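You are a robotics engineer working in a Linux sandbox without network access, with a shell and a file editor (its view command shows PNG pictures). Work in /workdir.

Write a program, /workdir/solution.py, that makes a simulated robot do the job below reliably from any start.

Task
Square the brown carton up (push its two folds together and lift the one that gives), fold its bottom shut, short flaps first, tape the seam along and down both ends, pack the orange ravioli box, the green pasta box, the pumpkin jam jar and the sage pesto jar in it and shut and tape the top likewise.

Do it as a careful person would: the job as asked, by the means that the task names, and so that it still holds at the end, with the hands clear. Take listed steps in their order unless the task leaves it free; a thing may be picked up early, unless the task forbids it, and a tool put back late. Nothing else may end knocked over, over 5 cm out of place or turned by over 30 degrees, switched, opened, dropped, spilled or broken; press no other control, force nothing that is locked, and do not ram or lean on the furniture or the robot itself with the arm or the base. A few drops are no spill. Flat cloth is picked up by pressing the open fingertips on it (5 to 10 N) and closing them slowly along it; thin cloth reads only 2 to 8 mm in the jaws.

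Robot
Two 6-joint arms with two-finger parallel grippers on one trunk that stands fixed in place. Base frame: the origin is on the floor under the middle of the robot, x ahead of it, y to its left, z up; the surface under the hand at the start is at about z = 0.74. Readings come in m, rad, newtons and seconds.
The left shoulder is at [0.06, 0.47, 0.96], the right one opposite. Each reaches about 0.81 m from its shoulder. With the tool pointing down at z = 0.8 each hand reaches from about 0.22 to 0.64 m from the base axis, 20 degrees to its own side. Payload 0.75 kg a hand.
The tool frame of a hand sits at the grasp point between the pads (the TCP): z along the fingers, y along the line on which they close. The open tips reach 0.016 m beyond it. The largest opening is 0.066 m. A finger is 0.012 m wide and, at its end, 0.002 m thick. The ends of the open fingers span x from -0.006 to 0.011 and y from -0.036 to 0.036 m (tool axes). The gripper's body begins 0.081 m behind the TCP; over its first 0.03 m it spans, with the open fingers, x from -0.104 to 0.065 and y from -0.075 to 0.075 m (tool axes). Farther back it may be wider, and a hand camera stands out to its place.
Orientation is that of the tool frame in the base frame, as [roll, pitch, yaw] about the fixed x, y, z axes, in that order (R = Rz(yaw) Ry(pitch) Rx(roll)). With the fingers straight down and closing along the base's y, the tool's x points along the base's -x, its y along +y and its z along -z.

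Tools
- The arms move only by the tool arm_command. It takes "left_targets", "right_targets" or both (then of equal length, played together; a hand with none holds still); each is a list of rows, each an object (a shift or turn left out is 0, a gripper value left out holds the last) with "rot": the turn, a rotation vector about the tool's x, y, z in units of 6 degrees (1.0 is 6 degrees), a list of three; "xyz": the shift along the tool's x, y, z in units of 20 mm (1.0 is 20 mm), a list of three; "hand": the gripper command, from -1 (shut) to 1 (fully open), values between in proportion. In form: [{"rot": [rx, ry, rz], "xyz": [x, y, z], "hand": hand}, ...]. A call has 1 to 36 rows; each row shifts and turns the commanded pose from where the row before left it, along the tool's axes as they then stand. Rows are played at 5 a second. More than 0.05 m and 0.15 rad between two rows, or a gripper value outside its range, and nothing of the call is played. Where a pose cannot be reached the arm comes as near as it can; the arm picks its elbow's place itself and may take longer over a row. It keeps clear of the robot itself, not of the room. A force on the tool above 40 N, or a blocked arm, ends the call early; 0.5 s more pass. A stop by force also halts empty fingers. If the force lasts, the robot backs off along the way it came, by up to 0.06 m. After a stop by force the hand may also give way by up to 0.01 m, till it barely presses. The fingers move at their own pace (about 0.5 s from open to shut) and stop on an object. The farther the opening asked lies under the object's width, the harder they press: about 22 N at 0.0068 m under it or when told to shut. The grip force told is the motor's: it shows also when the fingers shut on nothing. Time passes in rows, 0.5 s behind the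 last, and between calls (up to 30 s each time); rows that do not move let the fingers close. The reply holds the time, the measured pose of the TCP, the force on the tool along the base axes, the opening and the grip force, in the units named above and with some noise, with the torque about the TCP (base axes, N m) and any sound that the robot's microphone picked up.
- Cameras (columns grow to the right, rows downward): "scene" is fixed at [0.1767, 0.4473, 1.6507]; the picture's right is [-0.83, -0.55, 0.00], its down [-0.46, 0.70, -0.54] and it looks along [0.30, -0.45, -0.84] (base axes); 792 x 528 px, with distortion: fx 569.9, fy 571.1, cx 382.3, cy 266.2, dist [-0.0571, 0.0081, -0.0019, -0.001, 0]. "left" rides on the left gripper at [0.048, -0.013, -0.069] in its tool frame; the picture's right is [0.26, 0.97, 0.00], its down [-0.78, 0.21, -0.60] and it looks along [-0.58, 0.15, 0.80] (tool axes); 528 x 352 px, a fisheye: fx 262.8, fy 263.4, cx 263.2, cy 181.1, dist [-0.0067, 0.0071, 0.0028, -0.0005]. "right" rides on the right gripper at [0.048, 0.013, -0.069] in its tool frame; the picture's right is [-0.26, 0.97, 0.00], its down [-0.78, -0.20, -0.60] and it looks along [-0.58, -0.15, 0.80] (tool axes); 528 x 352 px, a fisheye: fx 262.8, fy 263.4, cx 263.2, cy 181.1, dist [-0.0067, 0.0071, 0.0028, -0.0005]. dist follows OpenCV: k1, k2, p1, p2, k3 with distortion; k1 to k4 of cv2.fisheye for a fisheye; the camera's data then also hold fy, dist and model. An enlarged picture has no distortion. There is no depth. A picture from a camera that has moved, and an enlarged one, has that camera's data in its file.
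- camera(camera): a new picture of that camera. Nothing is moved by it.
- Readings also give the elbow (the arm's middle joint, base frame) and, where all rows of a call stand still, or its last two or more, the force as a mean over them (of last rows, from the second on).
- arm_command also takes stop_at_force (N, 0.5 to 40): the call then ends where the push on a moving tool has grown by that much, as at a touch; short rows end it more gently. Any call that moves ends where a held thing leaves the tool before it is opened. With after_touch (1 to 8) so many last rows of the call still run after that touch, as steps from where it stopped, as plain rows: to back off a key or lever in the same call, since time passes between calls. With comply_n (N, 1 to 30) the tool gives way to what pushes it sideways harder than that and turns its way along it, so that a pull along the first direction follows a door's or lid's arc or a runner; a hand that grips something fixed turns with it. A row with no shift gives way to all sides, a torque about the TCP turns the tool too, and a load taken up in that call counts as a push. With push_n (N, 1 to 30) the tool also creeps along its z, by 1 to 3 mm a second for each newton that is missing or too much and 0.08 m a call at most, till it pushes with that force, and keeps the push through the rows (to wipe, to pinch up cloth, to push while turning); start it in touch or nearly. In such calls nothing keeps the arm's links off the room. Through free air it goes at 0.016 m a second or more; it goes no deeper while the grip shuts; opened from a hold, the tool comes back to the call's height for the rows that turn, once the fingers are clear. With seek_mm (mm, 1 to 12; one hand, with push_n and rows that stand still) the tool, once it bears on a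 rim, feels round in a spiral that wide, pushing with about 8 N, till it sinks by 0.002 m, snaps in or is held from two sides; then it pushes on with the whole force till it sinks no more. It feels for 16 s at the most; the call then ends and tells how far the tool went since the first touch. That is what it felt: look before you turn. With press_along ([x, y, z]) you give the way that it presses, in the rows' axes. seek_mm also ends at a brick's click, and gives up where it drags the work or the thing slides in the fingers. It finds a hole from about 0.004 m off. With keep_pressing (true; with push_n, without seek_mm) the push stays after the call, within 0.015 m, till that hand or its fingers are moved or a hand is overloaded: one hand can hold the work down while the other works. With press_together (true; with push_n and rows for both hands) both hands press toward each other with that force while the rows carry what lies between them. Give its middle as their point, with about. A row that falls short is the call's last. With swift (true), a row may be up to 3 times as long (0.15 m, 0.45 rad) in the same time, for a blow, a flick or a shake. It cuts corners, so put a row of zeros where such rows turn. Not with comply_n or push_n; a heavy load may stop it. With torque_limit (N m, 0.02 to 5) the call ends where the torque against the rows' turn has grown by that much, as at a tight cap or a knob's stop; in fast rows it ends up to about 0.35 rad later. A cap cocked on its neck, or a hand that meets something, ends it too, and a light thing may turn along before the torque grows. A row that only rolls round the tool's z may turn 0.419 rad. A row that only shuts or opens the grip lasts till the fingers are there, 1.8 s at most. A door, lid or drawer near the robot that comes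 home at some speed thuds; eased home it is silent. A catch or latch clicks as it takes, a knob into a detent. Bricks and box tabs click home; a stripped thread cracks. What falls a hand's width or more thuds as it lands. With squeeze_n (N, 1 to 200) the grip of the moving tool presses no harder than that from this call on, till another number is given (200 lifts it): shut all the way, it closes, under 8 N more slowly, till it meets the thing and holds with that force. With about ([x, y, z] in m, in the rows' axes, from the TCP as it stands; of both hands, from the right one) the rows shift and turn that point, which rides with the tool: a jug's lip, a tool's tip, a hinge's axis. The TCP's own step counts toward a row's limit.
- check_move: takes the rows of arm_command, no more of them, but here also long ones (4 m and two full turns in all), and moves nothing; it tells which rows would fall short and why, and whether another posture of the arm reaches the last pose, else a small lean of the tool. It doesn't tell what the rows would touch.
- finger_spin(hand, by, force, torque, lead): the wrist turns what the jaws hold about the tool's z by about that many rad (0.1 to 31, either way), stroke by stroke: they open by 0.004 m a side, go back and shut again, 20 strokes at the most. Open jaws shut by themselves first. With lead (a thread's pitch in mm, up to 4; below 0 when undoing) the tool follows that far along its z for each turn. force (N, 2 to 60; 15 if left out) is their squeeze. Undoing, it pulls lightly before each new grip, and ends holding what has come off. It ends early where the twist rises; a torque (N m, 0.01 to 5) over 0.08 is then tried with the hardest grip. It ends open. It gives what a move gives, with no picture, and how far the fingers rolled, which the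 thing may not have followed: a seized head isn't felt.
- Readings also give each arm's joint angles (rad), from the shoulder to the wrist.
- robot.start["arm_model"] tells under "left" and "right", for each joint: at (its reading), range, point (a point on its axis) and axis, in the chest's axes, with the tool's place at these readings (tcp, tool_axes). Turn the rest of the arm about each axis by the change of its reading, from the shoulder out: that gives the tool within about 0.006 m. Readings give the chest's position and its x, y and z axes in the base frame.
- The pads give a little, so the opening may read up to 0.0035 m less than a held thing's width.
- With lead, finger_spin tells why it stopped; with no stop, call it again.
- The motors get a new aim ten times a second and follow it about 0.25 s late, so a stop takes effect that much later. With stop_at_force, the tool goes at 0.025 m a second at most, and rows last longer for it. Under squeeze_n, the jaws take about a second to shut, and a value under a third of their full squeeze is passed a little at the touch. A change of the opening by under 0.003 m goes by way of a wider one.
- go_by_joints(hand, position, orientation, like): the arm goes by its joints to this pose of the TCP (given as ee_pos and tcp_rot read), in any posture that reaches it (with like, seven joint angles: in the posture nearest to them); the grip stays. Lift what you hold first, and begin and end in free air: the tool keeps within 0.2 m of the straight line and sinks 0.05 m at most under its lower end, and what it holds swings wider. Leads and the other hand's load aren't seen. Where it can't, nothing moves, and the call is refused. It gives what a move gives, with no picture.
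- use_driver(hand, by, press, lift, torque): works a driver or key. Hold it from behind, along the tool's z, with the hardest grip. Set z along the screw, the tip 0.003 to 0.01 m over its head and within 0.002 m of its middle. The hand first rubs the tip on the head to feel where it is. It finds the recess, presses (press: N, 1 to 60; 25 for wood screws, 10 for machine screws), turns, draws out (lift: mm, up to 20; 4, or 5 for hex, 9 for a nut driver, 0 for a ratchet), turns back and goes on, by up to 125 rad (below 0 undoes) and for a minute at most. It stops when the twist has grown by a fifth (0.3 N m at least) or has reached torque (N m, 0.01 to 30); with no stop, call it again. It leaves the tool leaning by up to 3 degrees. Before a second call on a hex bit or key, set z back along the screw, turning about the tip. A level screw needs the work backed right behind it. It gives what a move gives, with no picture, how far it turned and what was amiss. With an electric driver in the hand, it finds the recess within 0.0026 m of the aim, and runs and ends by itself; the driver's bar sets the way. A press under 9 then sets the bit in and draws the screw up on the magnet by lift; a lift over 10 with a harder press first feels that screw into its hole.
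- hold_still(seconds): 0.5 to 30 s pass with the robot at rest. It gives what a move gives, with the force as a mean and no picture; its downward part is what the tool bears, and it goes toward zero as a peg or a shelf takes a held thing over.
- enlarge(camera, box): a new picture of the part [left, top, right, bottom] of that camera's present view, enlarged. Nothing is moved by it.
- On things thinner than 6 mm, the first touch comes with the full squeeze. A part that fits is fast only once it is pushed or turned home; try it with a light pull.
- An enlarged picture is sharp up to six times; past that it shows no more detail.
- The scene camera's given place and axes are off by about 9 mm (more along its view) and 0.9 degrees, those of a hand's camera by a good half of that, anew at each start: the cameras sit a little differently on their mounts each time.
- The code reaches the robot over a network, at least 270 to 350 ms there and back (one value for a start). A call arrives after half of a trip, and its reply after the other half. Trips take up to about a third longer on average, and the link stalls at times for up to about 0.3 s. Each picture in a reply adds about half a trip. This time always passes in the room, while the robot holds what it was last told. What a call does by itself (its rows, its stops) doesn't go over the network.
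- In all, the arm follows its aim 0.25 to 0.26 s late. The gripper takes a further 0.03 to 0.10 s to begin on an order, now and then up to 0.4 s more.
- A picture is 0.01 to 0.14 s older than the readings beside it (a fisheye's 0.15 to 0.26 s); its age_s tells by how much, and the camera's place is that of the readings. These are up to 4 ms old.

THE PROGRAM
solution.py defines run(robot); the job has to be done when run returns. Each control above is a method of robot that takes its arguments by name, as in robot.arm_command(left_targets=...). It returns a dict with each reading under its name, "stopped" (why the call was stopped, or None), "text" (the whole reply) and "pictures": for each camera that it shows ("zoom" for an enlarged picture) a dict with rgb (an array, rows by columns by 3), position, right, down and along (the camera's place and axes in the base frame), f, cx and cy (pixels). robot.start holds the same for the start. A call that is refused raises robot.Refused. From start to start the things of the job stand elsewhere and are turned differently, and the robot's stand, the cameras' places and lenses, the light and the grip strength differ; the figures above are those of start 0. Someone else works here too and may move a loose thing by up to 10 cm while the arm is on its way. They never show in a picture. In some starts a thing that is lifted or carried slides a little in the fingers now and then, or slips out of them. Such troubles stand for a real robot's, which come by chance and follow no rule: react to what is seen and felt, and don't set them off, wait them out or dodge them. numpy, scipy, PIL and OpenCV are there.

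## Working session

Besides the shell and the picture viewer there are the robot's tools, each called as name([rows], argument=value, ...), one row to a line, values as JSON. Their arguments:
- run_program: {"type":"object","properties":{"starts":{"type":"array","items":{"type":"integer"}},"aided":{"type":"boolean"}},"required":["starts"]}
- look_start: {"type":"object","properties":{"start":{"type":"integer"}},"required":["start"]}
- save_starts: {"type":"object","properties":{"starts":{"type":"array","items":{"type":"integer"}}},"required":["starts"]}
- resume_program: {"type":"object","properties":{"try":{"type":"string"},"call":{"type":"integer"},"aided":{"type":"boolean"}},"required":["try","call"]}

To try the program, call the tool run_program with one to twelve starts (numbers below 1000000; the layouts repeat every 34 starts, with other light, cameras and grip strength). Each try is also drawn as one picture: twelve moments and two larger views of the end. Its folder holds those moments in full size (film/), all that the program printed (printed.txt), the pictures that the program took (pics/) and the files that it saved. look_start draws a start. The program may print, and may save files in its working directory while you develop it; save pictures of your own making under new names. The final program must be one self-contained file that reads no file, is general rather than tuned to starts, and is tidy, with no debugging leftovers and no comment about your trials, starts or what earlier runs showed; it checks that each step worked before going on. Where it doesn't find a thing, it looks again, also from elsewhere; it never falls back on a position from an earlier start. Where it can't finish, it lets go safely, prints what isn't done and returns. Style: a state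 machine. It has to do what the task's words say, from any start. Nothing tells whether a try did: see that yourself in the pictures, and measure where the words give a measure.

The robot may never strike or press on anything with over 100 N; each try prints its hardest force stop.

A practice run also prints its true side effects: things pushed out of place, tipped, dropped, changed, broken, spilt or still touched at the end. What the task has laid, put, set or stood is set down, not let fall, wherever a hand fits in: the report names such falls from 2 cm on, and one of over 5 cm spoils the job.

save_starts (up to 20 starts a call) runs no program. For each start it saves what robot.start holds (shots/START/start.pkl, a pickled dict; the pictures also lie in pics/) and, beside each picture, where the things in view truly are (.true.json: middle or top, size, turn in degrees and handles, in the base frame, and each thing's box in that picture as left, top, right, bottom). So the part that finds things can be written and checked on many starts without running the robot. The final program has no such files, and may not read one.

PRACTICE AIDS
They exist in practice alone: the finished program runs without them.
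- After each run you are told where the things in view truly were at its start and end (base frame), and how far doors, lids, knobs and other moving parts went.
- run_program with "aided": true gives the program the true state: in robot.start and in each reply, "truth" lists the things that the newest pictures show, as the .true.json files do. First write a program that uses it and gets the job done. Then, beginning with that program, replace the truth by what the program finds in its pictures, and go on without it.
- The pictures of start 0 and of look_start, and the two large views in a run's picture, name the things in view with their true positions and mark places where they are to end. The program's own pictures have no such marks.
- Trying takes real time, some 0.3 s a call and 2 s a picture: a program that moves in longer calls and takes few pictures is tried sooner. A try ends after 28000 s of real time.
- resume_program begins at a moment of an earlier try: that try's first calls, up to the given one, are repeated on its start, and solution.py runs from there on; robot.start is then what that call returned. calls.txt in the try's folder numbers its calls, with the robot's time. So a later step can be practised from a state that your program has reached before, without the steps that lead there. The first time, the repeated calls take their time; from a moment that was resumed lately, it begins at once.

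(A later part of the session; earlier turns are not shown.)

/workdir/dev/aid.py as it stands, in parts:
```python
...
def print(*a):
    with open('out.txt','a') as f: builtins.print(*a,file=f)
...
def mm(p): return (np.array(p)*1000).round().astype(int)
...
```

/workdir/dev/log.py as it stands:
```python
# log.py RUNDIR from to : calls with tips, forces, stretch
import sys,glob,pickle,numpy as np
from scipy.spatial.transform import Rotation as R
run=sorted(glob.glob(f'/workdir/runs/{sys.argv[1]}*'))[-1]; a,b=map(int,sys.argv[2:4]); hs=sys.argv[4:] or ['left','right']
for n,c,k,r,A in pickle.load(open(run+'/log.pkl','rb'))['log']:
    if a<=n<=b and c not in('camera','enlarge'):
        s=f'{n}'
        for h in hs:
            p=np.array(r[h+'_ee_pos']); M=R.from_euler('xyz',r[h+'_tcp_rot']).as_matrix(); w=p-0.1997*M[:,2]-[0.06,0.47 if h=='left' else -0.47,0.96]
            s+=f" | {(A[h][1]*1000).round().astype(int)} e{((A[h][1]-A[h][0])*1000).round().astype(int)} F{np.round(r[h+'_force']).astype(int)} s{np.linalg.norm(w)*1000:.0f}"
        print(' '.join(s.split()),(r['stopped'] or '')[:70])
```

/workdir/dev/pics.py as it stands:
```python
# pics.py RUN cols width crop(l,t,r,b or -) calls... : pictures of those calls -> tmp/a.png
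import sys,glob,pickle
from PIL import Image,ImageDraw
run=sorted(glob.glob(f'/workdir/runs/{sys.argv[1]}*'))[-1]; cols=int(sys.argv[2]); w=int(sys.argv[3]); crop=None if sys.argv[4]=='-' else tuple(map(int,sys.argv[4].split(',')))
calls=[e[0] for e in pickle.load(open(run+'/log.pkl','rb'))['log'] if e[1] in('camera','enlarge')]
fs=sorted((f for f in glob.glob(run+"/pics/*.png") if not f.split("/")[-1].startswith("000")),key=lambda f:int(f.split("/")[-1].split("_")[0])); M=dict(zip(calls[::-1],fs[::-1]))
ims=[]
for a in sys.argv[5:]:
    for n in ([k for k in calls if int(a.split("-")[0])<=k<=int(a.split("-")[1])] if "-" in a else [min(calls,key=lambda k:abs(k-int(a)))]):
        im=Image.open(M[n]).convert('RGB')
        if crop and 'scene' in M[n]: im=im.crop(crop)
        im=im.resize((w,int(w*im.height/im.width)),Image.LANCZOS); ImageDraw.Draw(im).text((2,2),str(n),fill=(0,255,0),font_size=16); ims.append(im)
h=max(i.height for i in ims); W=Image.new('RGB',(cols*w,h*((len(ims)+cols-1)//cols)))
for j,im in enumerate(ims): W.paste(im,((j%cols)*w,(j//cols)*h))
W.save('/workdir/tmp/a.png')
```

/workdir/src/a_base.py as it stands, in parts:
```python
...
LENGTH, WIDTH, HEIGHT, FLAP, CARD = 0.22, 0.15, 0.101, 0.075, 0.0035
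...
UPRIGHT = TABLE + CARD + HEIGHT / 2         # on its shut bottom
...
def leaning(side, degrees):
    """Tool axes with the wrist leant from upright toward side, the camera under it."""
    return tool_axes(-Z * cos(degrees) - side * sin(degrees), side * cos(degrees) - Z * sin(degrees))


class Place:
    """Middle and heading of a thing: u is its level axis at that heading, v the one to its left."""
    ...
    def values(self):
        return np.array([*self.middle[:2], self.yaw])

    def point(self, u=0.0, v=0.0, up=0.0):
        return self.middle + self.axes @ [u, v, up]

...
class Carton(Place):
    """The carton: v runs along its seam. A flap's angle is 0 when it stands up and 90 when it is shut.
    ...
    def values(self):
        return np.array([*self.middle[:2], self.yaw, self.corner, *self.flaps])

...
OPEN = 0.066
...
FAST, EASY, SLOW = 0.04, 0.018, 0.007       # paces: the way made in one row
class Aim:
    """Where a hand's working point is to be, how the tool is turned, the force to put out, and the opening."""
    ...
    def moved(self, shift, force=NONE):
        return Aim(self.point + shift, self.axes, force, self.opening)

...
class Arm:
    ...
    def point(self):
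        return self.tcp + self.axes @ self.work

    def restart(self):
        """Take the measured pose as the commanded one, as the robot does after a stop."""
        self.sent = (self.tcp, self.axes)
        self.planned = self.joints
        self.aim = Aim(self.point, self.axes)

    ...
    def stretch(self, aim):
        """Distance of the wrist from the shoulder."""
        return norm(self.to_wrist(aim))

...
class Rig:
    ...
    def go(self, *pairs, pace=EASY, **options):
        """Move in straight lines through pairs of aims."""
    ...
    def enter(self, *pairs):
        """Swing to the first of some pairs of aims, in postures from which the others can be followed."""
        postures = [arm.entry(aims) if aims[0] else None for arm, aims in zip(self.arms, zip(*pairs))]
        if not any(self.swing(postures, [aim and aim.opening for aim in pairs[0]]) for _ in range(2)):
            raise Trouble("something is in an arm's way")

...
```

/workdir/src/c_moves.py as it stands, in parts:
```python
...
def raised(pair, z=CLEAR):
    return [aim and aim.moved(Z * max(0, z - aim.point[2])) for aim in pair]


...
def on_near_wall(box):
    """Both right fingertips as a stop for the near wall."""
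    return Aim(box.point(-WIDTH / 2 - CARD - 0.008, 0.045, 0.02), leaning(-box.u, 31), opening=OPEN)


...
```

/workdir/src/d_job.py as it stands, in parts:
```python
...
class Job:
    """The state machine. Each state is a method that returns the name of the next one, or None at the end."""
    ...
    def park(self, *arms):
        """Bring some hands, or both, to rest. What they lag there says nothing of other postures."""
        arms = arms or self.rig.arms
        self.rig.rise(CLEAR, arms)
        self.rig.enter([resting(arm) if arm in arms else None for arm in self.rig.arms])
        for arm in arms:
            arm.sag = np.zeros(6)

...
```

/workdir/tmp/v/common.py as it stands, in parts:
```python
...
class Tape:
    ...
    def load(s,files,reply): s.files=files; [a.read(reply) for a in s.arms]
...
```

```bash
cd /workdir; for d in runs/064* runs/065*; do echo "-- $d"; tr -s ' ' < $d/out.txt | sed 's/\[ /[/g; s/\. / /g; s/\.\]/]/g' | awk '/carton (U|O)/{c=$0} /fold_short_flap > fold_far_flap/{f=1; s=c; k=0} f&&/ held /{h=$0} f&&/ fold /{k++} f&&/^== fold_far_flap/{sub(/ err/," e",s); print substr(s,1,95) " | " substr(h,7,40) " | " k " " $4; f=0}'; done; python3 dev/log.py 065_start77 844 862; grep -n "^HEIGHT\|^FLAP\|^WIDTH\|^LENGTH\|^HALF\|^CARD\|LENGTH, " src/*.py | head
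```

```text
-- runs/064_start40
-- runs/065_start35
 [176] carton O [342 -160] 47 88 [-1 -2 77 75] e [-3 0 -1] 0 0 [0 1 -1 0] | held 60 [-0 2 7] [-23 -26 -23] e [0 1 -6 | 5 fold_near_flap
 [675] carton U [367 -156] 36 91 [0 -60 78 78] e [-4 1 2] 0 2 [1 -1 -1 0] | held 64 [-0 0 3] [-28 -20 -24] e [-1 2 - | 5 fold_near_flap
-- runs/065_start40
 [167] carton O [362 -175] 48 88 [0 0 76 72] e [2 3 -1] -1 0 [0 0 -2 -1] | held 58 [0 3 13] [-22 -25 -20] e [1 3 -4 | 5 fold_near_flap
 [919] carton U [318 -169] 38 89 [-7 -56 78 79] e [0 3 -3] -1 -2 [-6 8 -2 0] | held 60 [3 3 4] [-28 -22 -24] e [-3 0 -7 | 3 recover
-- runs/065_start44
 [160] carton O [326 -142] 44 89 [1 -1 75 74] e [-5 5 -1] 0 0 [0 -1 -1 0] | held 54 [2 0 12] [-24 -24 -22] e [2 1 -3 | 5 fold_near_flap
 [811] carton U [345 -142] 37 89 [0 -74 79 79] e [-10 4 2] -1 -2 [1 -2 -1 0] | held 61 [1 -0 9] [-27 -21 -22] e [-3 0 - | 5 fold_near_flap
-- runs/065_start45
 [135] carton O [344 -158] 48 89 [-1 1 81 79] e [-2 1 -1] -1 0 [0 2 -1 -1] | held 61 [-0 1 9] [-23 -25 -22] e [-1 1 - | 5 fold_near_flap
 [649] carton U [367 -137] 42 88 [-1 -65 78 79] e [-6 1 2] 0 -5 [1 -2 -1 0] | held 61 [3 2 5] [-26 -23 -24] e [-1 1 -4 | 5 fold_near_flap
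-- runs/065_start49
 [151] carton O [390 -188] 36 88 [1 -1 74 81] e [-3 0 -1] 0 0 [0 0 -1 -1] | held 60 [3 -0 11] [-27 -20 -21] e [2 3 - | 5 fold_near_flap
 [781] carton U [359 -195] 35 90 [1 -71 78 79] e [-4 0 2] 0 0 [0 -1 -1 0] | held 59 [1 2 9] [-28 -19 -22] e [1 0 -2] | 5 fold_near_flap
-- runs/065_start51
 [169] carton O [386 -180] 41 88 [0 0 80 80] e [-6 -1 -1] 0 0 [2 0 0 -1] | held 63 [4 2 10] [-26 -22 -22] e [2 2 -9 | 5 fold_near_flap
-- runs/065_start53
 [180] carton O [339 -129] 46 90 [-1 -1 74 76] e [-7 -2 -1] -2 0 [0 -1 0 -1] | held 54 [3 4 23] [-23 -25 -21] e [1 2 -4 | 5 fold_near_flap
 [888] carton U [366 -162] 40 88 [-2 -73 79 79] e [-11 -5 1] -2 -5 [0 -1 -1 0] | held 59 [0 -0 10] [-27 -22 -22] e [-1 0  | 1 recover
 [908] carton U [362 -171] 42 88 [1 -34 75 72] e [-11 -4 1] -2 -4 [0 0 0 0] | held 63 [2 2 8] [-25 -23 -21] e [-2 1 -5 | 5 fold_near_flap
-- runs/065_start55
 [336] carton O [360 -155] 44 88 [-1 -2 80 72] e [-6 6 -1] 0 0 [0 -1 -1 0] | held 65 [2 -1 10] [-23 -23 -20] e [0 1 - | 5 fold_near_flap
 [609] carton O [349 -161] 49 91 [52 53 85 86] e [-3 6 -1] 0 0 [-1 0 -3 -2] | held 65 [2 -1 10] [-23 -23 -20] e [0 1 - | 5 fold_near_flap
 [980] carton O [348 -156] 44 89 [52 53 86 86] e [-4 5 -1] 0 -1 [-1 1 -1 -1] | held 65 [2 -1 10] [-23 -23 -20] e [0 1 - | 5 fold_near_flap
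-- runs/065_start60
 [120] carton O [352 -153] 47 89 [1 -1 77 80] e [1 -1 -1] -2 0 [-1 1 -2 0] | held 64 [0 0 8] [-23 -24 -21] e [0 1 -4] | 5 fold_near_flap
 [687] carton U [372 -140] 38 88 [0 -65 78 79] e [-7 -1 2] -2 -5 [1 -2 -2 0] | held 65 [1 1 5] [-27 -21 -23] e [-1 0 -4 | 5 fold_near_flap
-- runs/065_start71
 [141] carton O [354 -170] 42 89 [0 -2 79 71] e [-3 5 -1] -2 1 [1 -1 -1 0] | held 66 [-1 2 13] [-24 -20 -19] e [0 0 - | 5 fold_near_flap
 [248] carton O [341 -160] 44 91 [52 51 86 86] e [-3 5 -1] -2 1 [0 -1 -1 -1] | held 66 [-1 2 13] [-24 -20 -19] e [0 0 - | 5 fold_near_flap
 [891] carton U [342 -149] 40 88 [0 -65 78 79] e [-6 4 1] -2 -4 [2 -1 -1 0] | held 63 [-4 -8 25] [-26 -22 -17] e [0 1  | 1 recover
 [911] carton U [333 -151] 40 88 [1 -23 78 79] e [-4 3 2] -2 -4 [1 -1 -1 0] | held 65 [-0 -2 10] [-26 -22 -21] e [-3 1 | 5 fold_near_flap
-- runs/065_start77
 [161] carton O [373 -168] 41 88 [-1 -1 71 72] e [0 0 -1] 0 0 [1 -1 0 0] | held 58 [4 2 31] [-23 -21 -13] e [-1 0 - | 5 fold_near_flap
 [843] carton U [339 -169] 38 92 [-1 -66 77 79] e [-1 0 2] 0 5 [1 -2 -1 0] | held 64 [2 -1 6] [-26 -21 -24] e [1 1 -4 | 5 recover
-- runs/065_start90
 [135] carton O [382 -163] 44 89 [-1 -1 78 79] e [1 2 -1] 0 0 [0 -1 -1 0] | held 64 [4 3 12] [-22 -22 -20] e [-1 0 - | 5 fold_near_flap
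 [684] carton U [351 -159] 39 89 [0 -67 78 79] e [-5 1 1] -1 -2 [1 -1 -1 0] | held 64 [3 2 10] [-25 -22 -22] e [-2 2 - | 5 fold_near_flap
844 | [ 464 9 1035] e[-1 6 5] F[-10 12 -5] s544 | [ 312 -188 1026] e[ 0 2 -4] F[-7 -6 -4] s473 
845 | [466 18 838] e[ 1 14 2] F[ 3 -2 5] s484 | [ 315 -190 877] e[ 3 0 -1] F[0 1 5] s402 
846 | [464 9 828] e[-1 5 -8] F[-9 13 2] s490 | [ 313 -191 872] e[ 1 -1 -5] F[4 2 2] s399 
847 | [466 5 831] e[ 1 2 -5] F[-4 10 3] s494 | [ 311 -191 872] e[-1 -1 -5] F[ 1 0 -2] s399 
848 | [466 5 831] e[ 1 2 -4] F[-3 8 3] s494 | [ 313 -188 851] e[1 2 7] F[2 1 4] s390 
849 | [466 5 831] e[ 1 1 -4] F[-3 9 3] s494 | [ 313 -191 845] e[1 0 1] F[3 0 6] s389 
850 | [466 5 831] e[ 1 1 -4] F[-3 9 3] s495 | [ 313 -190 840] e[1 0 1] F[ 1 -1 8] s389 
851 | [466 5 831] e[ 1 1 -4] F[-2 7 3] s495 | [ 313 -190 833] e[1 0 0] F[ 1 -1 7] s388 
852 | [466 4 831] e[ 1 1 -4] F[-2 7 4] s495 | [ 313 -190 828] e[1 0 0] F[ 2 -1 9] s386 
853 | [466 4 832] e[ 1 1 -4] F[-6 11 1] s495 | [ 313 -190 820] e[ 1 0 -1] F[ 2 -1 6] s385 
854 | [439 -17 830] e[ 5 4 -5] F[5 6 0] s494 | [ 311 -194 817] e[-1 -4 -5] F[-1 -4 4] s383 
855 | [427 -31 867] e[-2 -7 -2] F[-1 6 -4] s502 | [ 311 -194 817] e[-1 -4 -5] F[ 0 -5 4] s383 
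856 | [408 -44 892] e[-1 -4 -1] F[ 2 2 -6] s506 | [ 311 -193 816] e[-1 -3 -5] F[ 0 -4 4] s383 
857 | [382 -63 903] e[ 0 -3 5] F[1 6 3] s509 | [ 311 -193 816] e[-1 -3 -5] F[-1 -2 4] s383 
858 | [357 -82 889] e[-4 -5 7] F[0 2 6] s509 | [ 311 -193 816] e[-1 -3 -5] F[ 0 -3 3] s383 
859 | [351 -74 865] e[4 1 8] F[ 10 -12 4] s484 | [ 311 -193 816] e[-1 -3 -5] F[-2 -2 3] s383 
860 | [348 -62 858] e[ 5 10 3] F[12 -8 13] s469 | [ 310 -192 816] e[-2 -2 -5] F[-3 -2 3] s383 
861 | [348 -62 857] e[ 5 10 6] F[10 -2 20] s469 | [ 310 -192 816] e[-2 -2 -5] F[-2 -5 3] s383 
862 | [349 -62 857] e[ 6 10 6] F[ 9 -2 20] s468 | [ 310 -192 816] e[-2 -2 -5] F[-2 -2 2] s383 
src/a_base.py:21:LENGTH, WIDTH, HEIGHT, FLAP, CARD = 0.22, 0.15, 0.101, 0.075, 0.0035
src/a_base.py:22:HALF = LENGTH / 2 + CARD                    # from the carton's middle to the outside of an end wall
```

```bash
cd /workdir; python3 dev/pics.py 065_start77 3 500 - 840-843 862-865; cp tmp/a.png tmp/b.png; python3 dev/pics.py 065_start51 3 500 - 486 490 492 501;  cp tmp/a.png tmp/c.png; python3 dev/pics.py 065_start45 3 500 - 926-935
```

```text
(no output)
```

View /workdir/tmp/b.png

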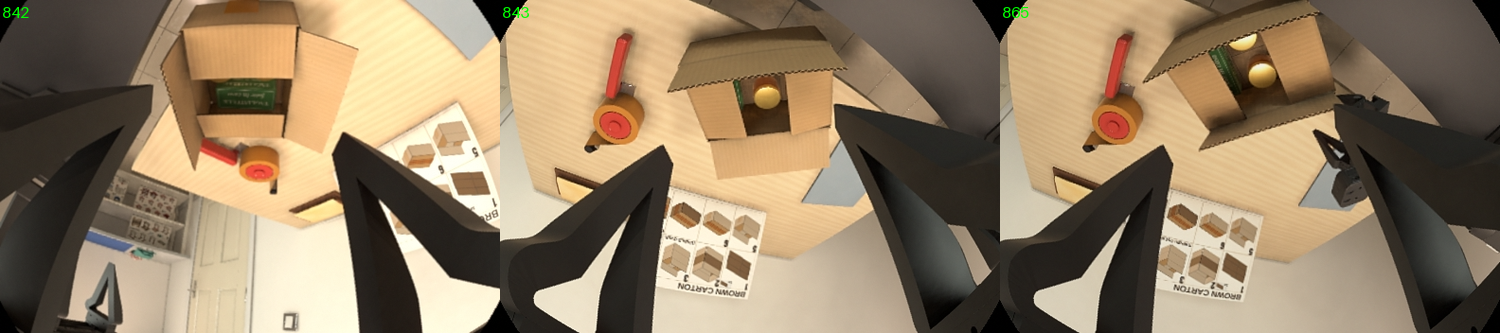

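View /workdir/tmp/c.png

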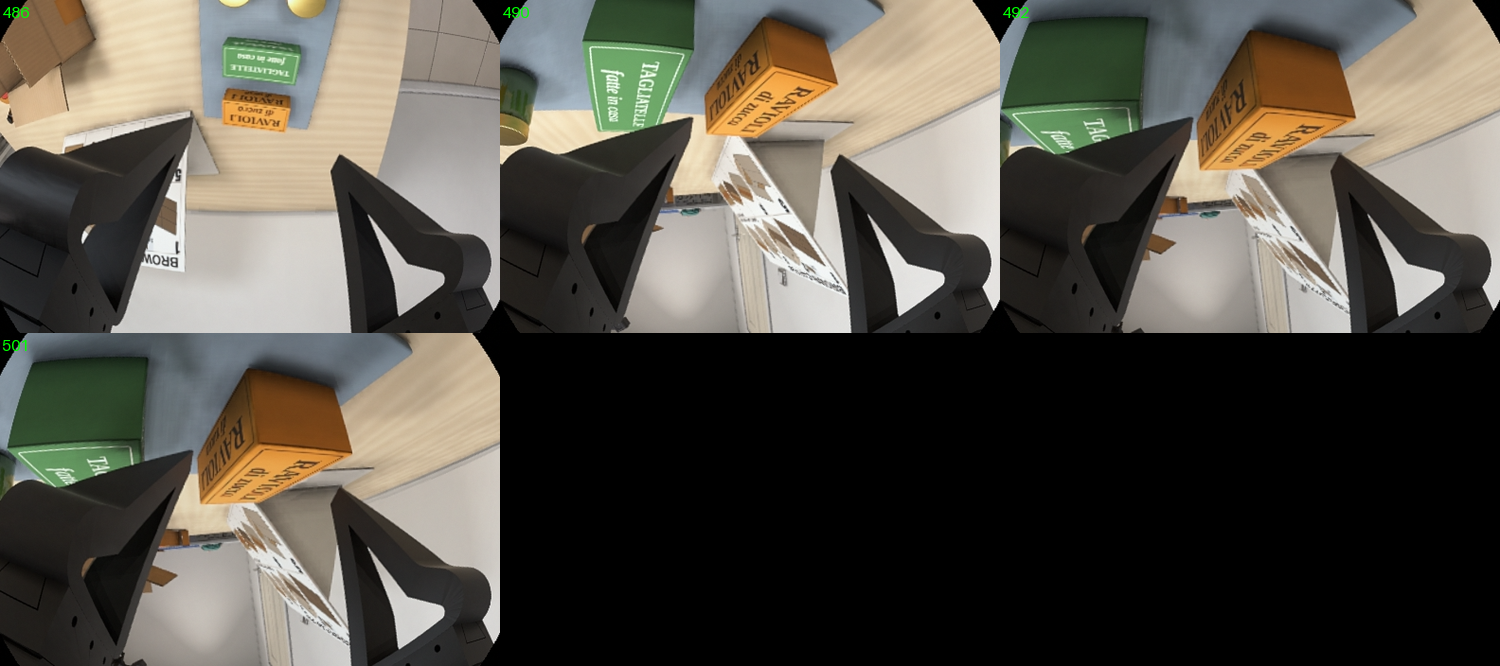

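View /workdir/tmp/a.png

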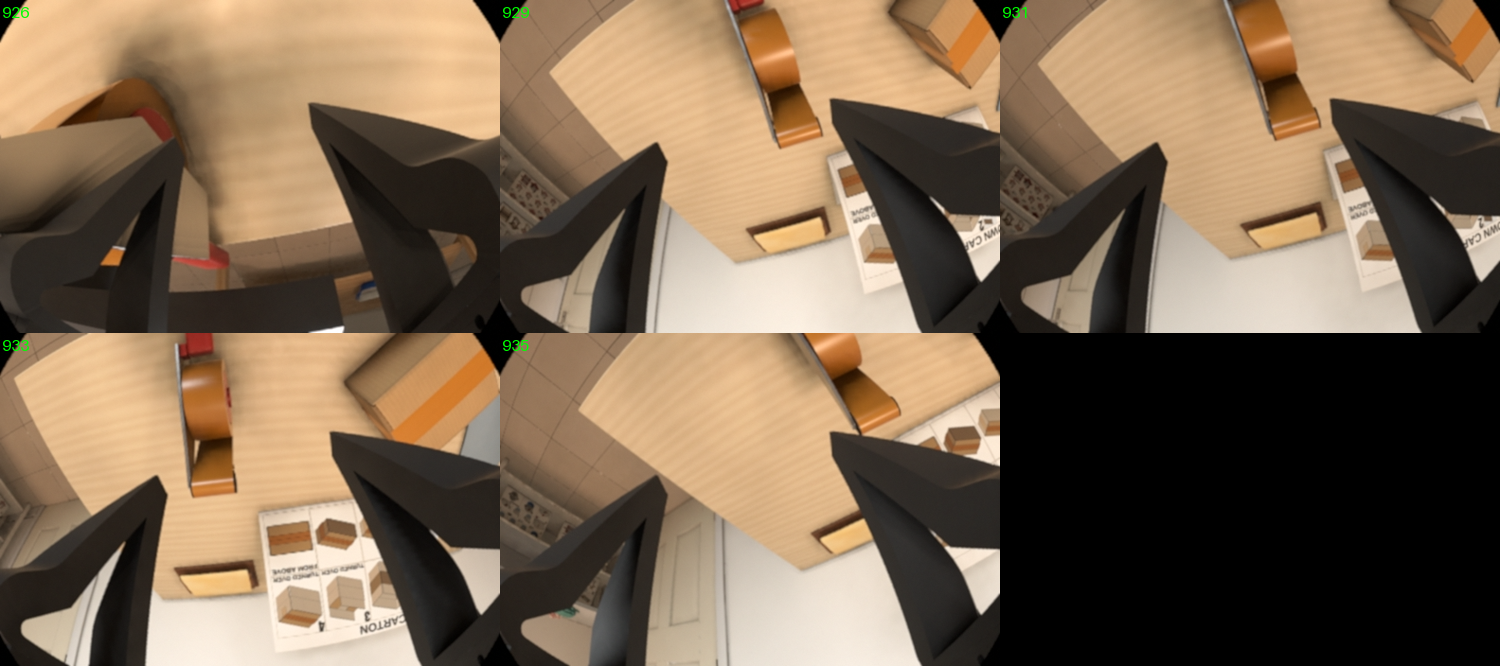

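```bash
cd /workdir; sed -n '/^class Rig/,$p' src/a_base.py; grep -n "arccos" src/*.py
```

```text
class Rig:
    """Both arms, moved along paths. Where a pair is taken it is (left, right), None for a hand at rest."""

    def __init__(self, robot):
        self.robot = robot
        self.arms = self.left, self.right = Arm("left"), Arm("right")
        self.sounds = ""
        for arm in self.arms:
            arm.read(robot.start)
            arm.restart()

    def call(self, control, **arguments):
        reply = getattr(self.robot, control)(**arguments)
        if "left_ee_pos" in reply:
            for arm in self.arms:
                arm.read(reply)
        self.sounds += "".join(line for line in reply["text"].splitlines() if line.startswith("heard"))
        return reply

    def wait(self, seconds):
        parts = int(np.ceil(seconds / 30))
        for _ in range(parts):
            self.call("hold_still", seconds=max(0.5, seconds / parts))

    @staticmethod
    def smoothed(paths):
        """The paths with rows added where a joint would turn too fast."""
        joints = {arm: np.array([arm.planned] + [q for q, _ in path]) for arm, path in paths.items()}
        largest = np.max([np.abs(np.diff(q, axis=0)).max(axis=1) for q in joints.values()], axis=0)
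        parts = np.maximum(1, np.ceil(largest / 0.17)).astype(int)
        return {arm: [(mix(q[k], q[k + 1], (part + 1) / count), paths[arm][k][1])
                      for k, count in enumerate(parts) for part in range(count)] for arm, q in joints.items()}

    def play(self, paths, learn=0.0, **options):
        """Play rows of (joint angles, aim) for the arms in paths; False if the robot stopped early."""
        paths = self.smoothed(paths)
        for first in range(0, max(map(len, paths.values())), 36):
            targets = {arm.name + "_targets": [arm.row(*step) for step in path[first:first + 36]]
                       for arm, path in paths.items()}
            reply = self.call("arm_command", **targets, **options)
            if reply["stopped"] or "out of reach" in reply["text"]:
                for arm in paths:
                    arm.restart()
                return False
        for arm in paths:
            arm.adopt_wrist()
            arm.learn(learn)
        return True

    @staticmethod
    def timing(path, pace):
        """The values of s at which to take rows from path(s), a pair of aims for s from 0 to 1."""
        marks = np.linspace(0, 1, 25)
        pairs = [path(s) for s in marks]
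        costs = [max(max(norm(b.point - a.point) + norm(b.force - a.force) * 0.0012,
                         norm(turn_between(a.axes, b.axes)) * max(0.2, pace / 0.13))
                     for a, b in zip(*two) if a) for two in zip(pairs, pairs[1:])]
        spent = np.concatenate([[0], np.cumsum(costs) + 1e-9 * marks[1:]])
        return np.interp(np.linspace(0, spent[-1], max(2, int(np.ceil(spent[-1] / pace))) + 1)[1:], spent, marks)

    def follow(self, path, pace=EASY, **options):
        """Move along path(s), a pair of aims for s from 0 to 1."""
        pairs = [path(s) for s in self.timing(path, pace)]
        return self.play({arm: list(zip(arm.track(aims, arm.planned), aims))
                          for arm, aims in zip(self.arms, zip(*pairs)) if aims[0]}, **options)

    def insist(self, path, parts, pace=EASY, learn=0.7, **options):
        """Follow a path in parts, leading the arms further after each by what a load held them back."""
        return all(self.follow(lambda s: path((part + s) / parts), pace, learn=learn, **options)
                   for part in range(parts))

    def go(self, *pairs, pace=EASY, **options):
        """Move in straight lines through pairs of aims."""
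        stops = [[arm.aim if aim else None for arm, aim in zip(self.arms, pairs[0])], *pairs]

        def path(s):
            leg = min(int(s * len(pairs)), len(pairs) - 1)
            return [a and a.toward(b, s * len(pairs) - leg) for a, b in zip(stops[leg], stops[leg + 1])]
        return self.follow(path, pace, **options)

    def travel(self, *pairs, **options):
        """Move through free air. A stop may be a false reading, a second one is not."""
        if not (self.go(*pairs, **options) or self.go(pairs[-1], **{**options, "pace": SLOW})):
            raise Trouble("something is in a hand's way")

    def reach(self, *pairs, within=0.003, **options):
        """Move through free air, and make up for what is missing at the end."""
        self.travel(*pairs, learn=1.0, **options)
        for _ in range(2):
            if any(aim and norm(arm.point - aim.point) > within for arm, aim in zip(self.arms, pairs[-1])):
                self.travel(pairs[-1], learn=0.7)

    def bear(self, pair, force, depth=0.024):
        """Lower the hands from a pair of aims till each reads an upward force; False if one finds nothing."""
        pair = [aim and aim.moved(NONE, aim.force + Z * (5.5 - force)) for aim in pair]
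        for _ in np.arange(0, depth, 0.003):
            if not self.go(pair, pace=SLOW):
                return True
            pair = [aim.moved(-0.003 * Z, aim.force) if aim and arm.force[2] < force else None
                    for arm, aim in zip(self.arms, pair)]
            if not any(pair):
                return True
        return False

    def swing(self, postures, openings=(None, None)):
        """Move through free air by the joints, to a pair of postures."""
        for arm, q in zip(self.arms, postures):
            if q is not None and q[4] * arm.planned[4] < 0:
                self.flip_wrist(arm, q)
        moves = [(arm, arm.planned, q, opening) for arm, q, opening in zip(self.arms, postures, openings)
                 if q is not None]
        marks = self.timing(lambda s: [arm.aim_at(mix(begin, end, s)) for arm, begin, end, _ in moves], FAST)
        return self.play({arm: [(q, arm.aim_at(q).opened(opening)) for q in mix(begin, end, marks[:, None])]
                          for arm, begin, end, opening in moves}, learn=1.0)

    def flip_wrist(self, arm, q):
        """Bend the wrist the other way, on the way to a posture or, failing that, farther off to the arm's own side."""
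        aside = Aim([0.33, 0.3 * arm.side, 1.08], arm.aim.axes)
        for attempt in range(3):
            goal = q if attempt < 2 else min(arm.postures(aside), key=lambda other: -other[4] * q[4])
            tcp, axes = arm.chain(goal)[:2]
            try:
                self.call("go_by_joints", hand=arm.name, position=tcp.tolist(), like=np.insert(goal, 2, 0).tolist(),
                          orientation=Rotation.from_matrix(axes).as_euler("xyz").tolist())
            except self.robot.Refused:
                self.go(self.only(arm, aside), pace=FAST, learn=1.0)
                continue
            arm.restart()
            arm.sent = (tcp, axes)
            return
        raise Trouble("a wrist cannot be turned round")

    def only(self, arm, aim):
        return [aim if other is arm else None for other in self.arms]

    def enter(self, *pairs):
        """Swing to the first of some pairs of aims, in postures from which the others can be followed."""
        postures = [arm.entry(aims) if aims[0] else None for arm, aims in zip(self.arms, zip(*pairs))]
        if not any(self.swing(postures, [aim and aim.opening for aim in pairs[0]]) for _ in range(2)):
            raise Trouble("something is in an arm's way")

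    def grip(self, arm, opening, rows=4, **options):
        return self.play({arm: [(arm.planned, arm.aim.opened(opening))] * rows}, **options)

    def rise(self, z, arms=None):
        """Lift the hands straight up till their working points are no lower than z."""
        pair = [arm.aim.moved(Z * (z - arm.aim.point[2])) if arm in (arms or self.arms) and arm.aim.point[2] < z - 0.005
                else None for arm in self.arms]
        if any(pair):
            self.travel(pair, pace=FAST, learn=1.0)
src/a_base.py:277:        up = rise + np.arccos((upper ** 2 + span ** 2 - FOREARM ** 2) / (2 * upper * span))
src/a_base.py:303:        bend = np.arccos(np.clip(hand[0, 0], -1, 1))
src/b_look.py:51:        grazing = np.degrees(np.arccos(radius / norm(level(eye - middle))))
src/b_look.py:115:    out = turn(Z, np.degrees(np.arccos((ROLL - ROLLER) / norm(roll)))) @ way
src/c_moves.py:30:    return np.degrees(np.arccos((diagonal ** 2 - LENGTH ** 2 - WIDTH ** 2) / (2 * LENGTH * WIDTH)))
```

```bash
cd /workdir; python3 - <<'E'
import pickle,numpy as np
L=pickle.load(open('runs/065_start35/log.pkl','rb'))
print(L.keys()); 
last=None
for n,c,k,r,A in L['log']:
    t=r.get('truth') if isinstance(r,dict) else None
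    if t:
        for x in (t if isinstance(t,list) else t.values()):
            if 'board' in str(x.get('name','')):
                p=x.get('middle') or x.get('top'); cur=(round(p[0],3),round(p[1],3),round(x.get('turn',0) if not isinstance(x.get('turn'),list) else x['turn'][-1]))
                if cur!=last: print(n,cur); last=cur
E
./o 065_start35 . 60 150; cat dev/aid.py | head -60; cat tmp/r.py
```

```text
dict_keys(['log', 'snap', 'looks'])
--- runs/065_start35
 [13] carton L [366 -238] 15 4 [0 0 0 0] err [4 -5 72] 0 2 [0 0 0 0]
 [15] good_in orange l [577 79] 84 err [8 -4 0] -2 t0
 [15] good_in green l [483 85] 86 err [9 -5 0] 0 t0
 [15] good_in pumpkin l [380 143] 0 err [7 -2 0] -86 t0
 [15] good_in sage l [373 47] 0 err [7 -2 0] -86 t0
 [17] good_in orange l [576 78] 85 err [7 -5 0] -1 t0
 [17] good_in green l [482 85] 85 err [8 -5 0] -1 t0
 [17] good_in pumpkin l [372 47] 0 err [-1 -98 0] -86 t0
 [17] good_in sage l [380 142] 0 err [14 93 0] -86 t0
 [17] board [469 87] -95 err [5 -3 -4] -1 t0 or err [7 -5 0] gr err [8 -5 0] pu err [7 -3 0] sa err [6 -2 0]
 [19] gun_in [342 -607] 5 err [-1 -4 0] 0 t0
 [21] gun_in [339 -607] 5 err [-4 -4 0] 0 t0
== survey > draw_near [21] 23s 57r
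== draw_near > square_up [21] 23s 57r
[36] planted 5 376
[38] span [4 -2 3] [-5 2 2] [-3 13 9] [10 -20 -6]
[39] given 19 [-3 10 4] [1 -6 -5]
[40] more 23 [-3 11 5] [2 -9 -2]
[44] deep 159
[51] eased [2 -3 3] [-1 -1 -6]
== square_up > review [54] 185s 324r
 [58] carton L [322 -132] 1 7 [0 0 0 0] err [8 -2 65] 0 0 [0 0 0 0]
== review > draw_near [58] 193s 338r
[58] goal [15 -75 0] 6.0
 [68] carton L [335 -205] 7 4 [0 0 0 0] err [6 -3 71] -1 2 [0 0 0 0]
== draw_near > square_up [68] 212s 368r
[81] planted 0 376
[83] planted 4 376
[85] span [0 1 0] [-4 4 1] [-3 10 13] [-1 -19 -5]
[86] given 14 [-2 9 12] [2 -1 -7]
[87] more 17 [-2 10 12] [1 -3 -6]
[88] more 23 [-3 10 13] [2 -3 -5]
[92] deep 165
[99] eased [1 -3 3] [-0 -0 -7]
== square_up > review [102] 376s 594r
 [106] carton L [324 -119] 5 89 [0 0 0 -1] err [2 -2 -1] -1 0 [0 0 0 0]
== review > stand_up [106] 382s 603r
[109] astride 24
[113] swung 2
[115] down
== stand_up > review [116] 407s 631r
 [120] carton O [363 -138] 14 87 [-2 -3 -1 3] err [-1 -4 -1] 0 0 [-1 1 -1 3]
== review > line_up [120] 411s 639r
 [132] carton O [347 -159] 43 86 [-1 -4 0 1] err [-4 -2 -1] -1 0 [0 -1 0 1]
[139] pushed
 [145] carton O [352 -169] 45 93 [-1 -2 0 0] err [-2 2 -1] -1 0 [0 0 0 0]
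== line_up > fold_short_flap [145] 458s 689r
[154] bent
 [160] carton O [352 -170] 45 91 [-1 -2 1 75] err [-3 3 -1] -1 0 [0 1 1 -1]
== fold_short_flap > fold_short_flap [160] 491s 726r
[170] bent
 [176] carton O [342 -160] 47 88 [-1 -2 77 75] err [-3 0 -1] 0 0 [0 1 -1 0]
== fold_short_flap > fold_short_flap [176] 528s 769r
== fold_short_flap > fold_far_flap [176] 528s 769r
[182] clamped 64 [1 4 9] [-24 -24 4]
[183] held 62 [-0 3 11] [-24 -24 1]
[184] held 60 [-1 3 8] [-24 -24 -9]
[185] held 60 [1 1 4] [-24 -27 -19]
[186] held 60 [-0 2 7] [-23 -26 -23]
[188] fold [-4 11 -3] [-1 -0 8]


# ---- development only
import pickle, base64, traceback, time
np.set_printoptions(precision=3, suppress=True, linewidth=200)
import builtins
def print(*a):
    with open('out.txt','a') as f: builtins.print(*a,file=f)
SHOWGOODS=[0]; LOG=[]; SNAP=[]; TRUTH={}; SEEN={}; COUNT=[0]; LASTPIC=[0]; LOOKS=[]
def mm(p): return (np.array(p)*1000).round().astype(int)
def pack(o):
    if isinstance(o,Arm): return {'__arm':o.name}
    if isinstance(o,(Place,Aim)): return {'__c':type(o).__name__,**{k:pack(v) for k,v in vars(o).items()}}
    if isinstance(o,Counter): return o
    if isinstance(o,dict): return {k:pack(v) for k,v in o.items()}
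    if isinstance(o,(list,tuple)): return type(o)(pack(v) for v in o)
    return o
def unpack(o,job=None):
    if isinstance(o,Counter): return o
    if isinstance(o,dict) and '__arm' in o: return getattr(job,o['__arm'])
    if isinstance(o,dict) and '__c' in o:
        x=object.__new__(globals()[o['__c']]); vars(x).update({k:unpack(v,job) for k,v in o.items() if k!='__c'}); return x
    if isinstance(o,dict): return {k:unpack(v,job) for k,v in o.items()}
    if isinstance(o,(list,tuple)): return type(o)(unpack(v,job) for v in o)
    return o
def own(o): return pack({k:v for k,v in vars(o).items() if not isinstance(v,(Rig,Arm,Eyes,Sight)) and k not in('robot','dbg','last')})
def memory(job):
    return pickle.dumps({'job':own(job),'eyes':own(job.eyes),'left':own(job.left),'right':own(job.right),'n':COUNT[0],'seen':SEEN})
_call=Rig.call
def call(self,control,**k):
    r=_call(self,control,**k); COUNT[0]+=1
    if 'truth' in r and r.get('pictures'):
        if LASTPIC[0]!=COUNT[0]-1: TRUTH.clear()
        LASTPIC[0]=COUNT[0]; TRUTH.update({t['name']:t for t in r['truth']}); SEEN.update(TRUTH)
    LOG.append((COUNT[0],control,{a:b for a,b in k.items() if not a.endswith('targets')},{a:b for a,b in r.items() if a!='pictures'},{a.name:(a.aim.point,a.point,a.sag) for a in self.arms}))
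    odd=[l[:140] for l in r['text'].split('\n') if l and not l.startswith(('left_','right_','chest','clock','stopped: None','stopped: no','stops so far','pic','left joints','right joints'))]
    if control in('arm_command','go_by_joints') and (odd or r['stopped']): print('  !',COUNT[0],[o for o in odd if not o.startswith('stopped')],(r['stopped'] or '')[:90])
    if 'clock' in r: self.clock=r['clock']
    return r
Rig.call=call
def corner():
    for T in(TRUTH,SEEN):
        for k in('left','right'):
            if f'brown carton {k} wall' in T: return T[f'brown carton {k} wall']['now']
    return 85
def true_box():
    T=TRUTH; g=lambda k:T.get('brown carton'+k); W=[np.array(g(k)['centre']) if g(k) else None for k in('',' back wall',' left wall',' right wall')]
    if all(w is None for w in W): return None
    if g('') and g('')['tilt']<30 or g('') and g('')['tilt']>150: v=turn(Z,g('')['yaw'])@-X
    elif W[2] is not None and W[3] is not None: v=unit(level(W[2]-W[3]))
    elif g(''): v=turn(Z,g('')['yaw'])@-X
    else:
        k=[k for k in(' back wall',' left wall',' right wall') if g(k)][0]; v=unit(level(np.array(g(k)['centre'])-g(k)['pivot'])+1e-9)
        if k!=' back wall': v=np.cross(Z,v)
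    if v@[-0.4,0.9,0]<0: v=-v
    if W[2] is not None and W[3] is not None: c=(W[2]+W[3])/2
    elif W[0] is not None and W[1] is not None: c=(W[0]+W[1])/2
    elif W[0] is not None and g('')['tilt']<10:
        a=corner(); c=W[0]-v*0.075*cos(a)+Z*(0.075*sin(a)+0.0018)
    elif W[1] is not None and corner()<10: c=W[1]+v*0.075-Z*0.005
REAL=3700Traceback (most recent call last):
  File "<stdin>", line 10, in <module>
TypeError: 'NoneType' object is not subscriptable
```

```bash
cd /workdir; python3 - <<'E'
import pickle,numpy as np
L=pickle.load(open('runs/065_start35/log.pkl','rb'))
last=None
for n,c,k,r,A in L['log']:
    for x in r.get('truth') or []:
        if 'board' in x['name'] and 'centre' in x:
            p=x['centre']; cur=(round(p[0]*200)*5,round(p[1]*200)*5,round(x['yaw']/2)*2)
            if cur!=last: print(n,x['name'],cur); last=cur
E
grep -n "^==" runs/065_start35/out.txt | awk '{print $2,$5}' | tr '\n' ' ' | cut -c1-1500; echo; ls runs/065_start35; tail -12 runs/065_start35/printed.txt | cut -c1-300; sed -n 40,60p src/b_look.py; cat src/b_eyes.py | sed -n 1,432p | grep -n "def \|class "
```

```text
1 gift board (465, 90, -94)
50 gift board (465, 95, -94)
51 gift board (465, 150, -98)
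survey [21] draw_near [21] square_up [54] review [58] draw_near [68] square_up [102] review [106] stand_up [116] review [120] line_up [145] fold_short_flap [160] fold_short_flap [176] fold_short_flap [176] fold_far_flap [199] fold_near_flap [208] hold_flaps [222] fetch_gun [238] tape_start [313] hold_beside [319] tape_end [372] cut [373] return_gun [387] review [394] turn_over [421] review [424] spread_flap [434] review [438] next_good [440] bring_near [457] next_good [460] pack [476] review [480] next_good [482] bring_near [498] next_good [501] pack [522] review [526] next_good [530] bring_near [548] next_good [551] pack [560] next_good [564] bring_near [580] next_good [583] pack [602] review [606] next_good [610] pack [626] review [630] line_up [643] fold_short_flap [659] fold_short_flap [675] fold_short_flap [675] fold_far_flap [698] fold_near_flap [709] hold_flaps [723] fetch_gun [736] tape_start [863] hold_beside [872] tape_end [927] cut [929] return_gun [944] review [951] finish [952] report [952] 

calls.txt
film
film.png
log.pkl
out.txt
pics
printed.txt
solution.py
solution.py:568: RuntimeWarning: invalid value encountered in arccos
  grazing = np.degrees(np.arccos(radius / norm(level(eye - middle))))
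solution.py:738: RuntimeWarning: invalid value encountered in divide
  spots, along = pixels @ [1, 1j], steps @ [1, 1j] / lengths
solution.py:715: RuntimeWarning: invalid value encountered in cast
  x, y = np.moveaxis(np.rint(pixels).astype(int), -1, 0)
solution.py:723: RuntimeWarning: invalid value encountered in cast
  cv2.fillPoly(mask, [np.rint(((rim + 0.5) / shrink - 0.5) * 8).astype(np.int32)], 1, shift=3)
solution.py:2189: RuntimeWarning: invalid value encountered in cast
  def mm(p): return (np.array(p)*1000).round().astype(int)


def drum(middle, radius, height, eye=None):
    """An upright cylinder. Its lines are its upper rim or, for an eye, all of its outline."""
    spokes = np.array([[cos(angle), sin(angle), 0] for angle in range(0, 360, 20)]) * radius
    rise, faces = Z * height / 2, []
    for spoke, after in zip(spokes, np.roll(spokes, -1, axis=0)):
        faces.append(face(middle + (spoke + after) / 2, (after - spoke) / 2, rise))
    faces += [face(middle + rise, (spoke + after) / 2, (after - spoke) / 2) for spoke, after in zip(spokes[:9], spokes[1:])]
    lines = sides(np.array([middle + rise + spokes] + [middle - rise + spokes] * (eye is not None)))
    if eye is not None:
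        grazing = np.degrees(np.arccos(radius / norm(level(eye - middle))))
        feet = [middle + turn(Z, angle) @ unit(level(eye - middle)) * radius for angle in (grazing, -grazing)]
        lines = np.vstack([lines, [[foot - rise, foot + rise] for foot in feet]])
    return Shape(faces, lines)


def on_table(shape):
    """A rigid shape as a function of its x, y and yaw."""
    return lambda values: shape.placed(turn(Z, values[2]), [*values[:2], TABLE])

12:def lens(arm):
17:def viewing(arm, target, distance, side=None):
21:    def aim(lean):
28:def over(layer, threshold, width=0.05):
33:def solved(misses, first):
38:class View:
41:    def __init__(self, arm, picture, mount=NONE):
58:    def without(self, shapes, margin):
62:    def focus(self, name, table, others):
67:    def project(self, points, change=0.0):
75:    def sample(layer, pixels):
80:    def cover(self, shape, shrink=1, margin=0):
87:    def trace(self, shape):
104:    def anchor(self, shape):
111:    def profile(self, pixels, normals, offsets):
116:    def support(self, shape):
121:    def coarse(self, reach):
127:    def best_shift(self, shape, layers, reach):
143:    def table_warmth(self, *shapes):
149:    def colour(self, name, table):
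167:    def finger_shift(self, light):
179:class Sight:
182:    def __init__(self, views, errors, doubt):
187:    def errors(self):
191:    def errors(self, errors):
195:    def search(self, shape, options, reach):
204:        def misses(two):
213:    def align(self, shape, guess, spread, blurs):
239:    def merit(self, shape):
244:    def shows(self, shape):
253:    def locate(self, shape, guess, yaws, reach):
260:    def locate_carton(self, guesses, yaws):
280:class Eyes:
283:    def __init__(self, rig):
290:    def calibrate(self):
299:    def view(self, arm):
303:    def link(arms):
307:    def sight(self, arms, slack=1):
312:    def look(self, arms, target, distance):
319:    def close_look(self, arm):
325:    def tinted(self, sight, name, *others):
331:    def learn(self, sight):
337:    def find(self, what, arms, guess, height, distance, locate):
351:    def carton(self, guesses, arms=None, turns=20):
353:        def locate(sight, aim):
362:    def bare(self, box):
364:        def shade(way, across):
378:    def rigid(self, sight, name, shape, guess, yaws, reach, *others):
383:    def board(self, names):
385:        def locate(sight, aim):
400:    def gun_in(self, sight, guess, turns):
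404:    def gun(self, guess, turns):
407:    def good_in(self, sight, guess, turns, others):
411:    def good(self, arm, guesses, others):
413:        def locate(sight, aim):
422:    def roller(self, box):
```

```bash
cd /workdir; cp -r src src_065; cat > tmp/t.py <<'E'
def run(robot):
    job=Job(robot); rig=job.rig
    for x,y,yaw in ((0.312,-0.218,70),(0.30,-0.205,64),(0.285,-0.21,70)):
        box=Carton(Place([x,y,UPRIGHT],yaw),UPRIGHT,90,[0,0,80,80])
        for lean,aside,up,gap in ((31,0,0.02,0.03),(14,0,0.02,0.03),(14,0.025,0.02,0.02),(14,0,0.035,0.03),(5,0.02,0.03,0.02)):
            aim=Aim(box.point(aside,LENGTH/2,up)+box.v*(CARD+0.004+gap),leaning(box.v,lean),opening=OPEN)
            try:
                rig.enter(raised([aim,None]),[aim,None]); ok=rig.go([aim,None],pace=0.025)
            except Trouble as t: ok=t
            print(x,y,yaw,'|',lean,aside,up,gap,ok,mm(aim.point),mm(job.left.point-aim.point))
            job.left.restart(); rig.go([job.left.aim.moved(0.15*Z),None],pace=FAST)
        job.park()
        aim=on_near_wall(box)
        for lean in (31,14):
            aim=Aim(aim.point+0.015*Z-0.015*box.u,leaning(-box.u,lean),opening=OPEN)
            try:
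                rig.enter(raised([None,aim]),[None,aim]); ok=rig.go([None,aim],pace=0.025)
            except Trouble as t: ok=t
            print('right',lean,ok,mm(job.right.point-aim.point),job.right.stretch(aim))
            job.right.restart(); rig.go([None,job.right.aim.moved(0.15*Z)],pace=FAST)
        job.park()
    raise RuntimeError('reach test only')
E
./mk tmp/t.py; sed -n '/^class Carton/,/^class Good/p' src/a_base.py | head -50
```

```text
class Carton(Place):
    """The carton: v runs along its seam. A flap's angle is 0 when it stands up and 90 when it is shut.

    Its stance is the height of its middle: LYING, ON_FLAPS or UPRIGHT. Its corner is 2 when it is flat and 90 when it
    is square. The flaps are the upper ones, in the order near, far, left, right; taped tells of these too or, when
    it is lying, of those that point away from the robot.
    """

    def __init__(self, place, stance, corner=90.0, flaps=(0, 0, 0, 0), taped=False):
        super().__init__(at_height(place.middle, stance), place.yaw)
        self.stance, self.corner, self.flaps, self.taped = stance, corner, np.array(flaps, float), taped

    @property
    def values(self):
        return np.array([*self.middle[:2], self.yaw, self.corner, *self.flaps])

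    def at(self, place):
        return Carton(place, self.stance, self.corner, self.flaps, self.taped)

    @property
    def loose(self):
        """The upper flaps that are in sight and free to swing."""
        return () if self.stance == LYING or self.taped else (2, 3, 0, 1) if self.flaps[:2].max() < 45 else (0, 1)

    def long_wall(self, side):
        """The middle of the far (1) or the near (-1) wall."""
        return Place(self.point(side * WIDTH / 2 * sin(self.corner), -side * WIDTH / 2 * cos(self.corner)), self.yaw)

    def toward(self, other, s):
        return self.at(super().toward(other, s))


class Good(Place):
```

run_program(starts=[40], aided=true)

```text
start 40: the program crashed; ended at 23 s after 19 calls; force stops 3, the hardest at 40 N; side effects: none; picture: runs/066_start40/film.png
truly, at the start (base frame, m): brown carton middle [0.398, -0.121, 0.742], turned -104.0 degrees; orange ravioli box middle [0.371, 0.139, 0.768], turned 132.0 degrees; brown carton inside top [0.354, -0.111, 0.818], turned -104.0 degrees; green pasta box middle [0.442, 0.202, 0.768], turned 132.0 degrees; pumpkin jam jar middle [0.552, 0.237, 0.772], turned 132.0 degrees; sage pesto jar middle [0.488, 0.308, 0.772], turned 132.0 degrees; brown carton left bottom flap middle [0.323, -0.067, 0.748], turned to 0.0 degrees (shut 90.0, open 0.0); brown carton front bottom flap middle [0.311, -0.1, 0.742], turned to 0.0 degrees (shut 90.0, open 0.0); brown carton left wall middle [0.406, -0.087, 0.748], turned to 2.0 degrees (shut 90.0, open 0.0); gift board middle [0.449, 0.209, 0.744], turned 132.0 degrees; brown carton back bottom flap middle [0.276, -0.246, 0.751], turned to 0.0 degrees (shut 90.0, open 0.0); brown carton left top flap middle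 [0.489, -0.107, 0.748], turned to 0.0 degrees (shut 90.0, open 0.0); brown carton back wall middle [0.362, -0.267, 0.751], turned to 178.0 degrees (shut 90.0, open 0.0); brown carton front top flap middle [0.484, -0.142, 0.742], turned to 0.0 degrees (shut 90.0, open 0.0); brown carton back top flap middle [0.449, -0.288, 0.751], turned to 0.0 degrees (shut 90.0, open 0.0)
truly, at the end (base frame, m): brown carton middle [0.398, -0.121, 0.742], turned -104.0 degrees; orange ravioli box middle [0.371, 0.139, 0.768], turned 132.0 degrees; brown carton inside top [0.354, -0.111, 0.818], turned -104.0 degrees; green pasta box middle [0.442, 0.202, 0.768], turned 132.0 degrees; pumpkin jam jar middle [0.552, 0.237, 0.772], turned 132.0 degrees; sage pesto jar middle [0.488, 0.308, 0.772], turned 132.0 degrees; brown carton left bottom flap middle [0.323, -0.067, 0.748], turned to 0.0 degrees (shut 90.0, open 0.0); brown carton front bottom flap middle [0.311, -0.1, 0.742], turned to 0.0 degrees (shut 90.0, open 0.0); brown carton left wall middle [0.406, -0.087, 0.748], turned to 2.0 degrees (shut 90.0, open 0.0); brown carton back bottom flap middle [0.276, -0.246, 0.751], turned to 0.0 degrees (shut 90.0, open 0.0); brown carton left top flap middle [0.489, -0.107, 0.748], turned to 0.0 degrees (shut 90.0, open 0.0); brown carton back wall middle [0.362, -0.267, 0.751], turned to 178.0 degrees (shut 90.0, open 0.0); brown carton front top flap middle [0.484, -0.142, 0.742], turned to 0.0 degrees (shut 90.0, open 0.0); gift board middle [0.449, 0.209, 0.744], turned 132.0 degrees; brown carton back top flap middle [0.449, -0.288, 0.751], turned to 0.0 degrees (shut 90.0, open 0.0)
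truly, parts that move: brown carton left bottom flap turns from 90 (shut) to 0 (open) degrees: 0 at the start, 0 to 0 on the way, 0 at the end; brown carton front bottom flap turns from 90 (shut) to 0 (open) degrees: 0 at the start, 0 to 0 on the way, 0 at the end; brown carton left wall turns from 90 (shut) to 0 (open) degrees: 2 at the start, 2 to 2 on the way, 2 at the end; brown carton back bottom flap turns from 90 (shut) to 0 (open) degrees: 0 at the start, 0 to 0 on the way, 0 at the end; brown carton left top flap turns from 90 (shut) to 0 (open) degrees: 0 at the start, 0 to 0 on the way, 0 at the end; brown carton back wall turns from 90 (shut) to 0 (open) degrees: 178 at the start, 178 to 178 on the way, 178 at the end; brown carton front top flap turns from 90 (shut) to 0 (open) degrees: 0 at the start, 0 to 0 on the way, 0 at the end; brown carton back top flap turns from 90 (shut) to 0 (open) degrees: 0 at the start, 0 to 0 on the way, 0 at the end
Traceback (most recent call last):
  File "solution.py", line 2324, in run
    job.park()
    ~~~~~~~~^^
  File "solution.py", line 1319, in park
    self.rig.enter([resting(arm) if arm in arms else None for arm in self.rig.arms])
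    ~~~~~~~~~~~~~~^^^^^^^^^^^^^^^^^^^^^^^^^^^^^^^^^^^^^^^^^^^^^^^^^^^^^^^^^^^^^^^^^^
  File "solution.py", line 507, in enter
    raise Trouble("something is in an arm's way")
<run_path>.Trouble: something is in an arm's way
```

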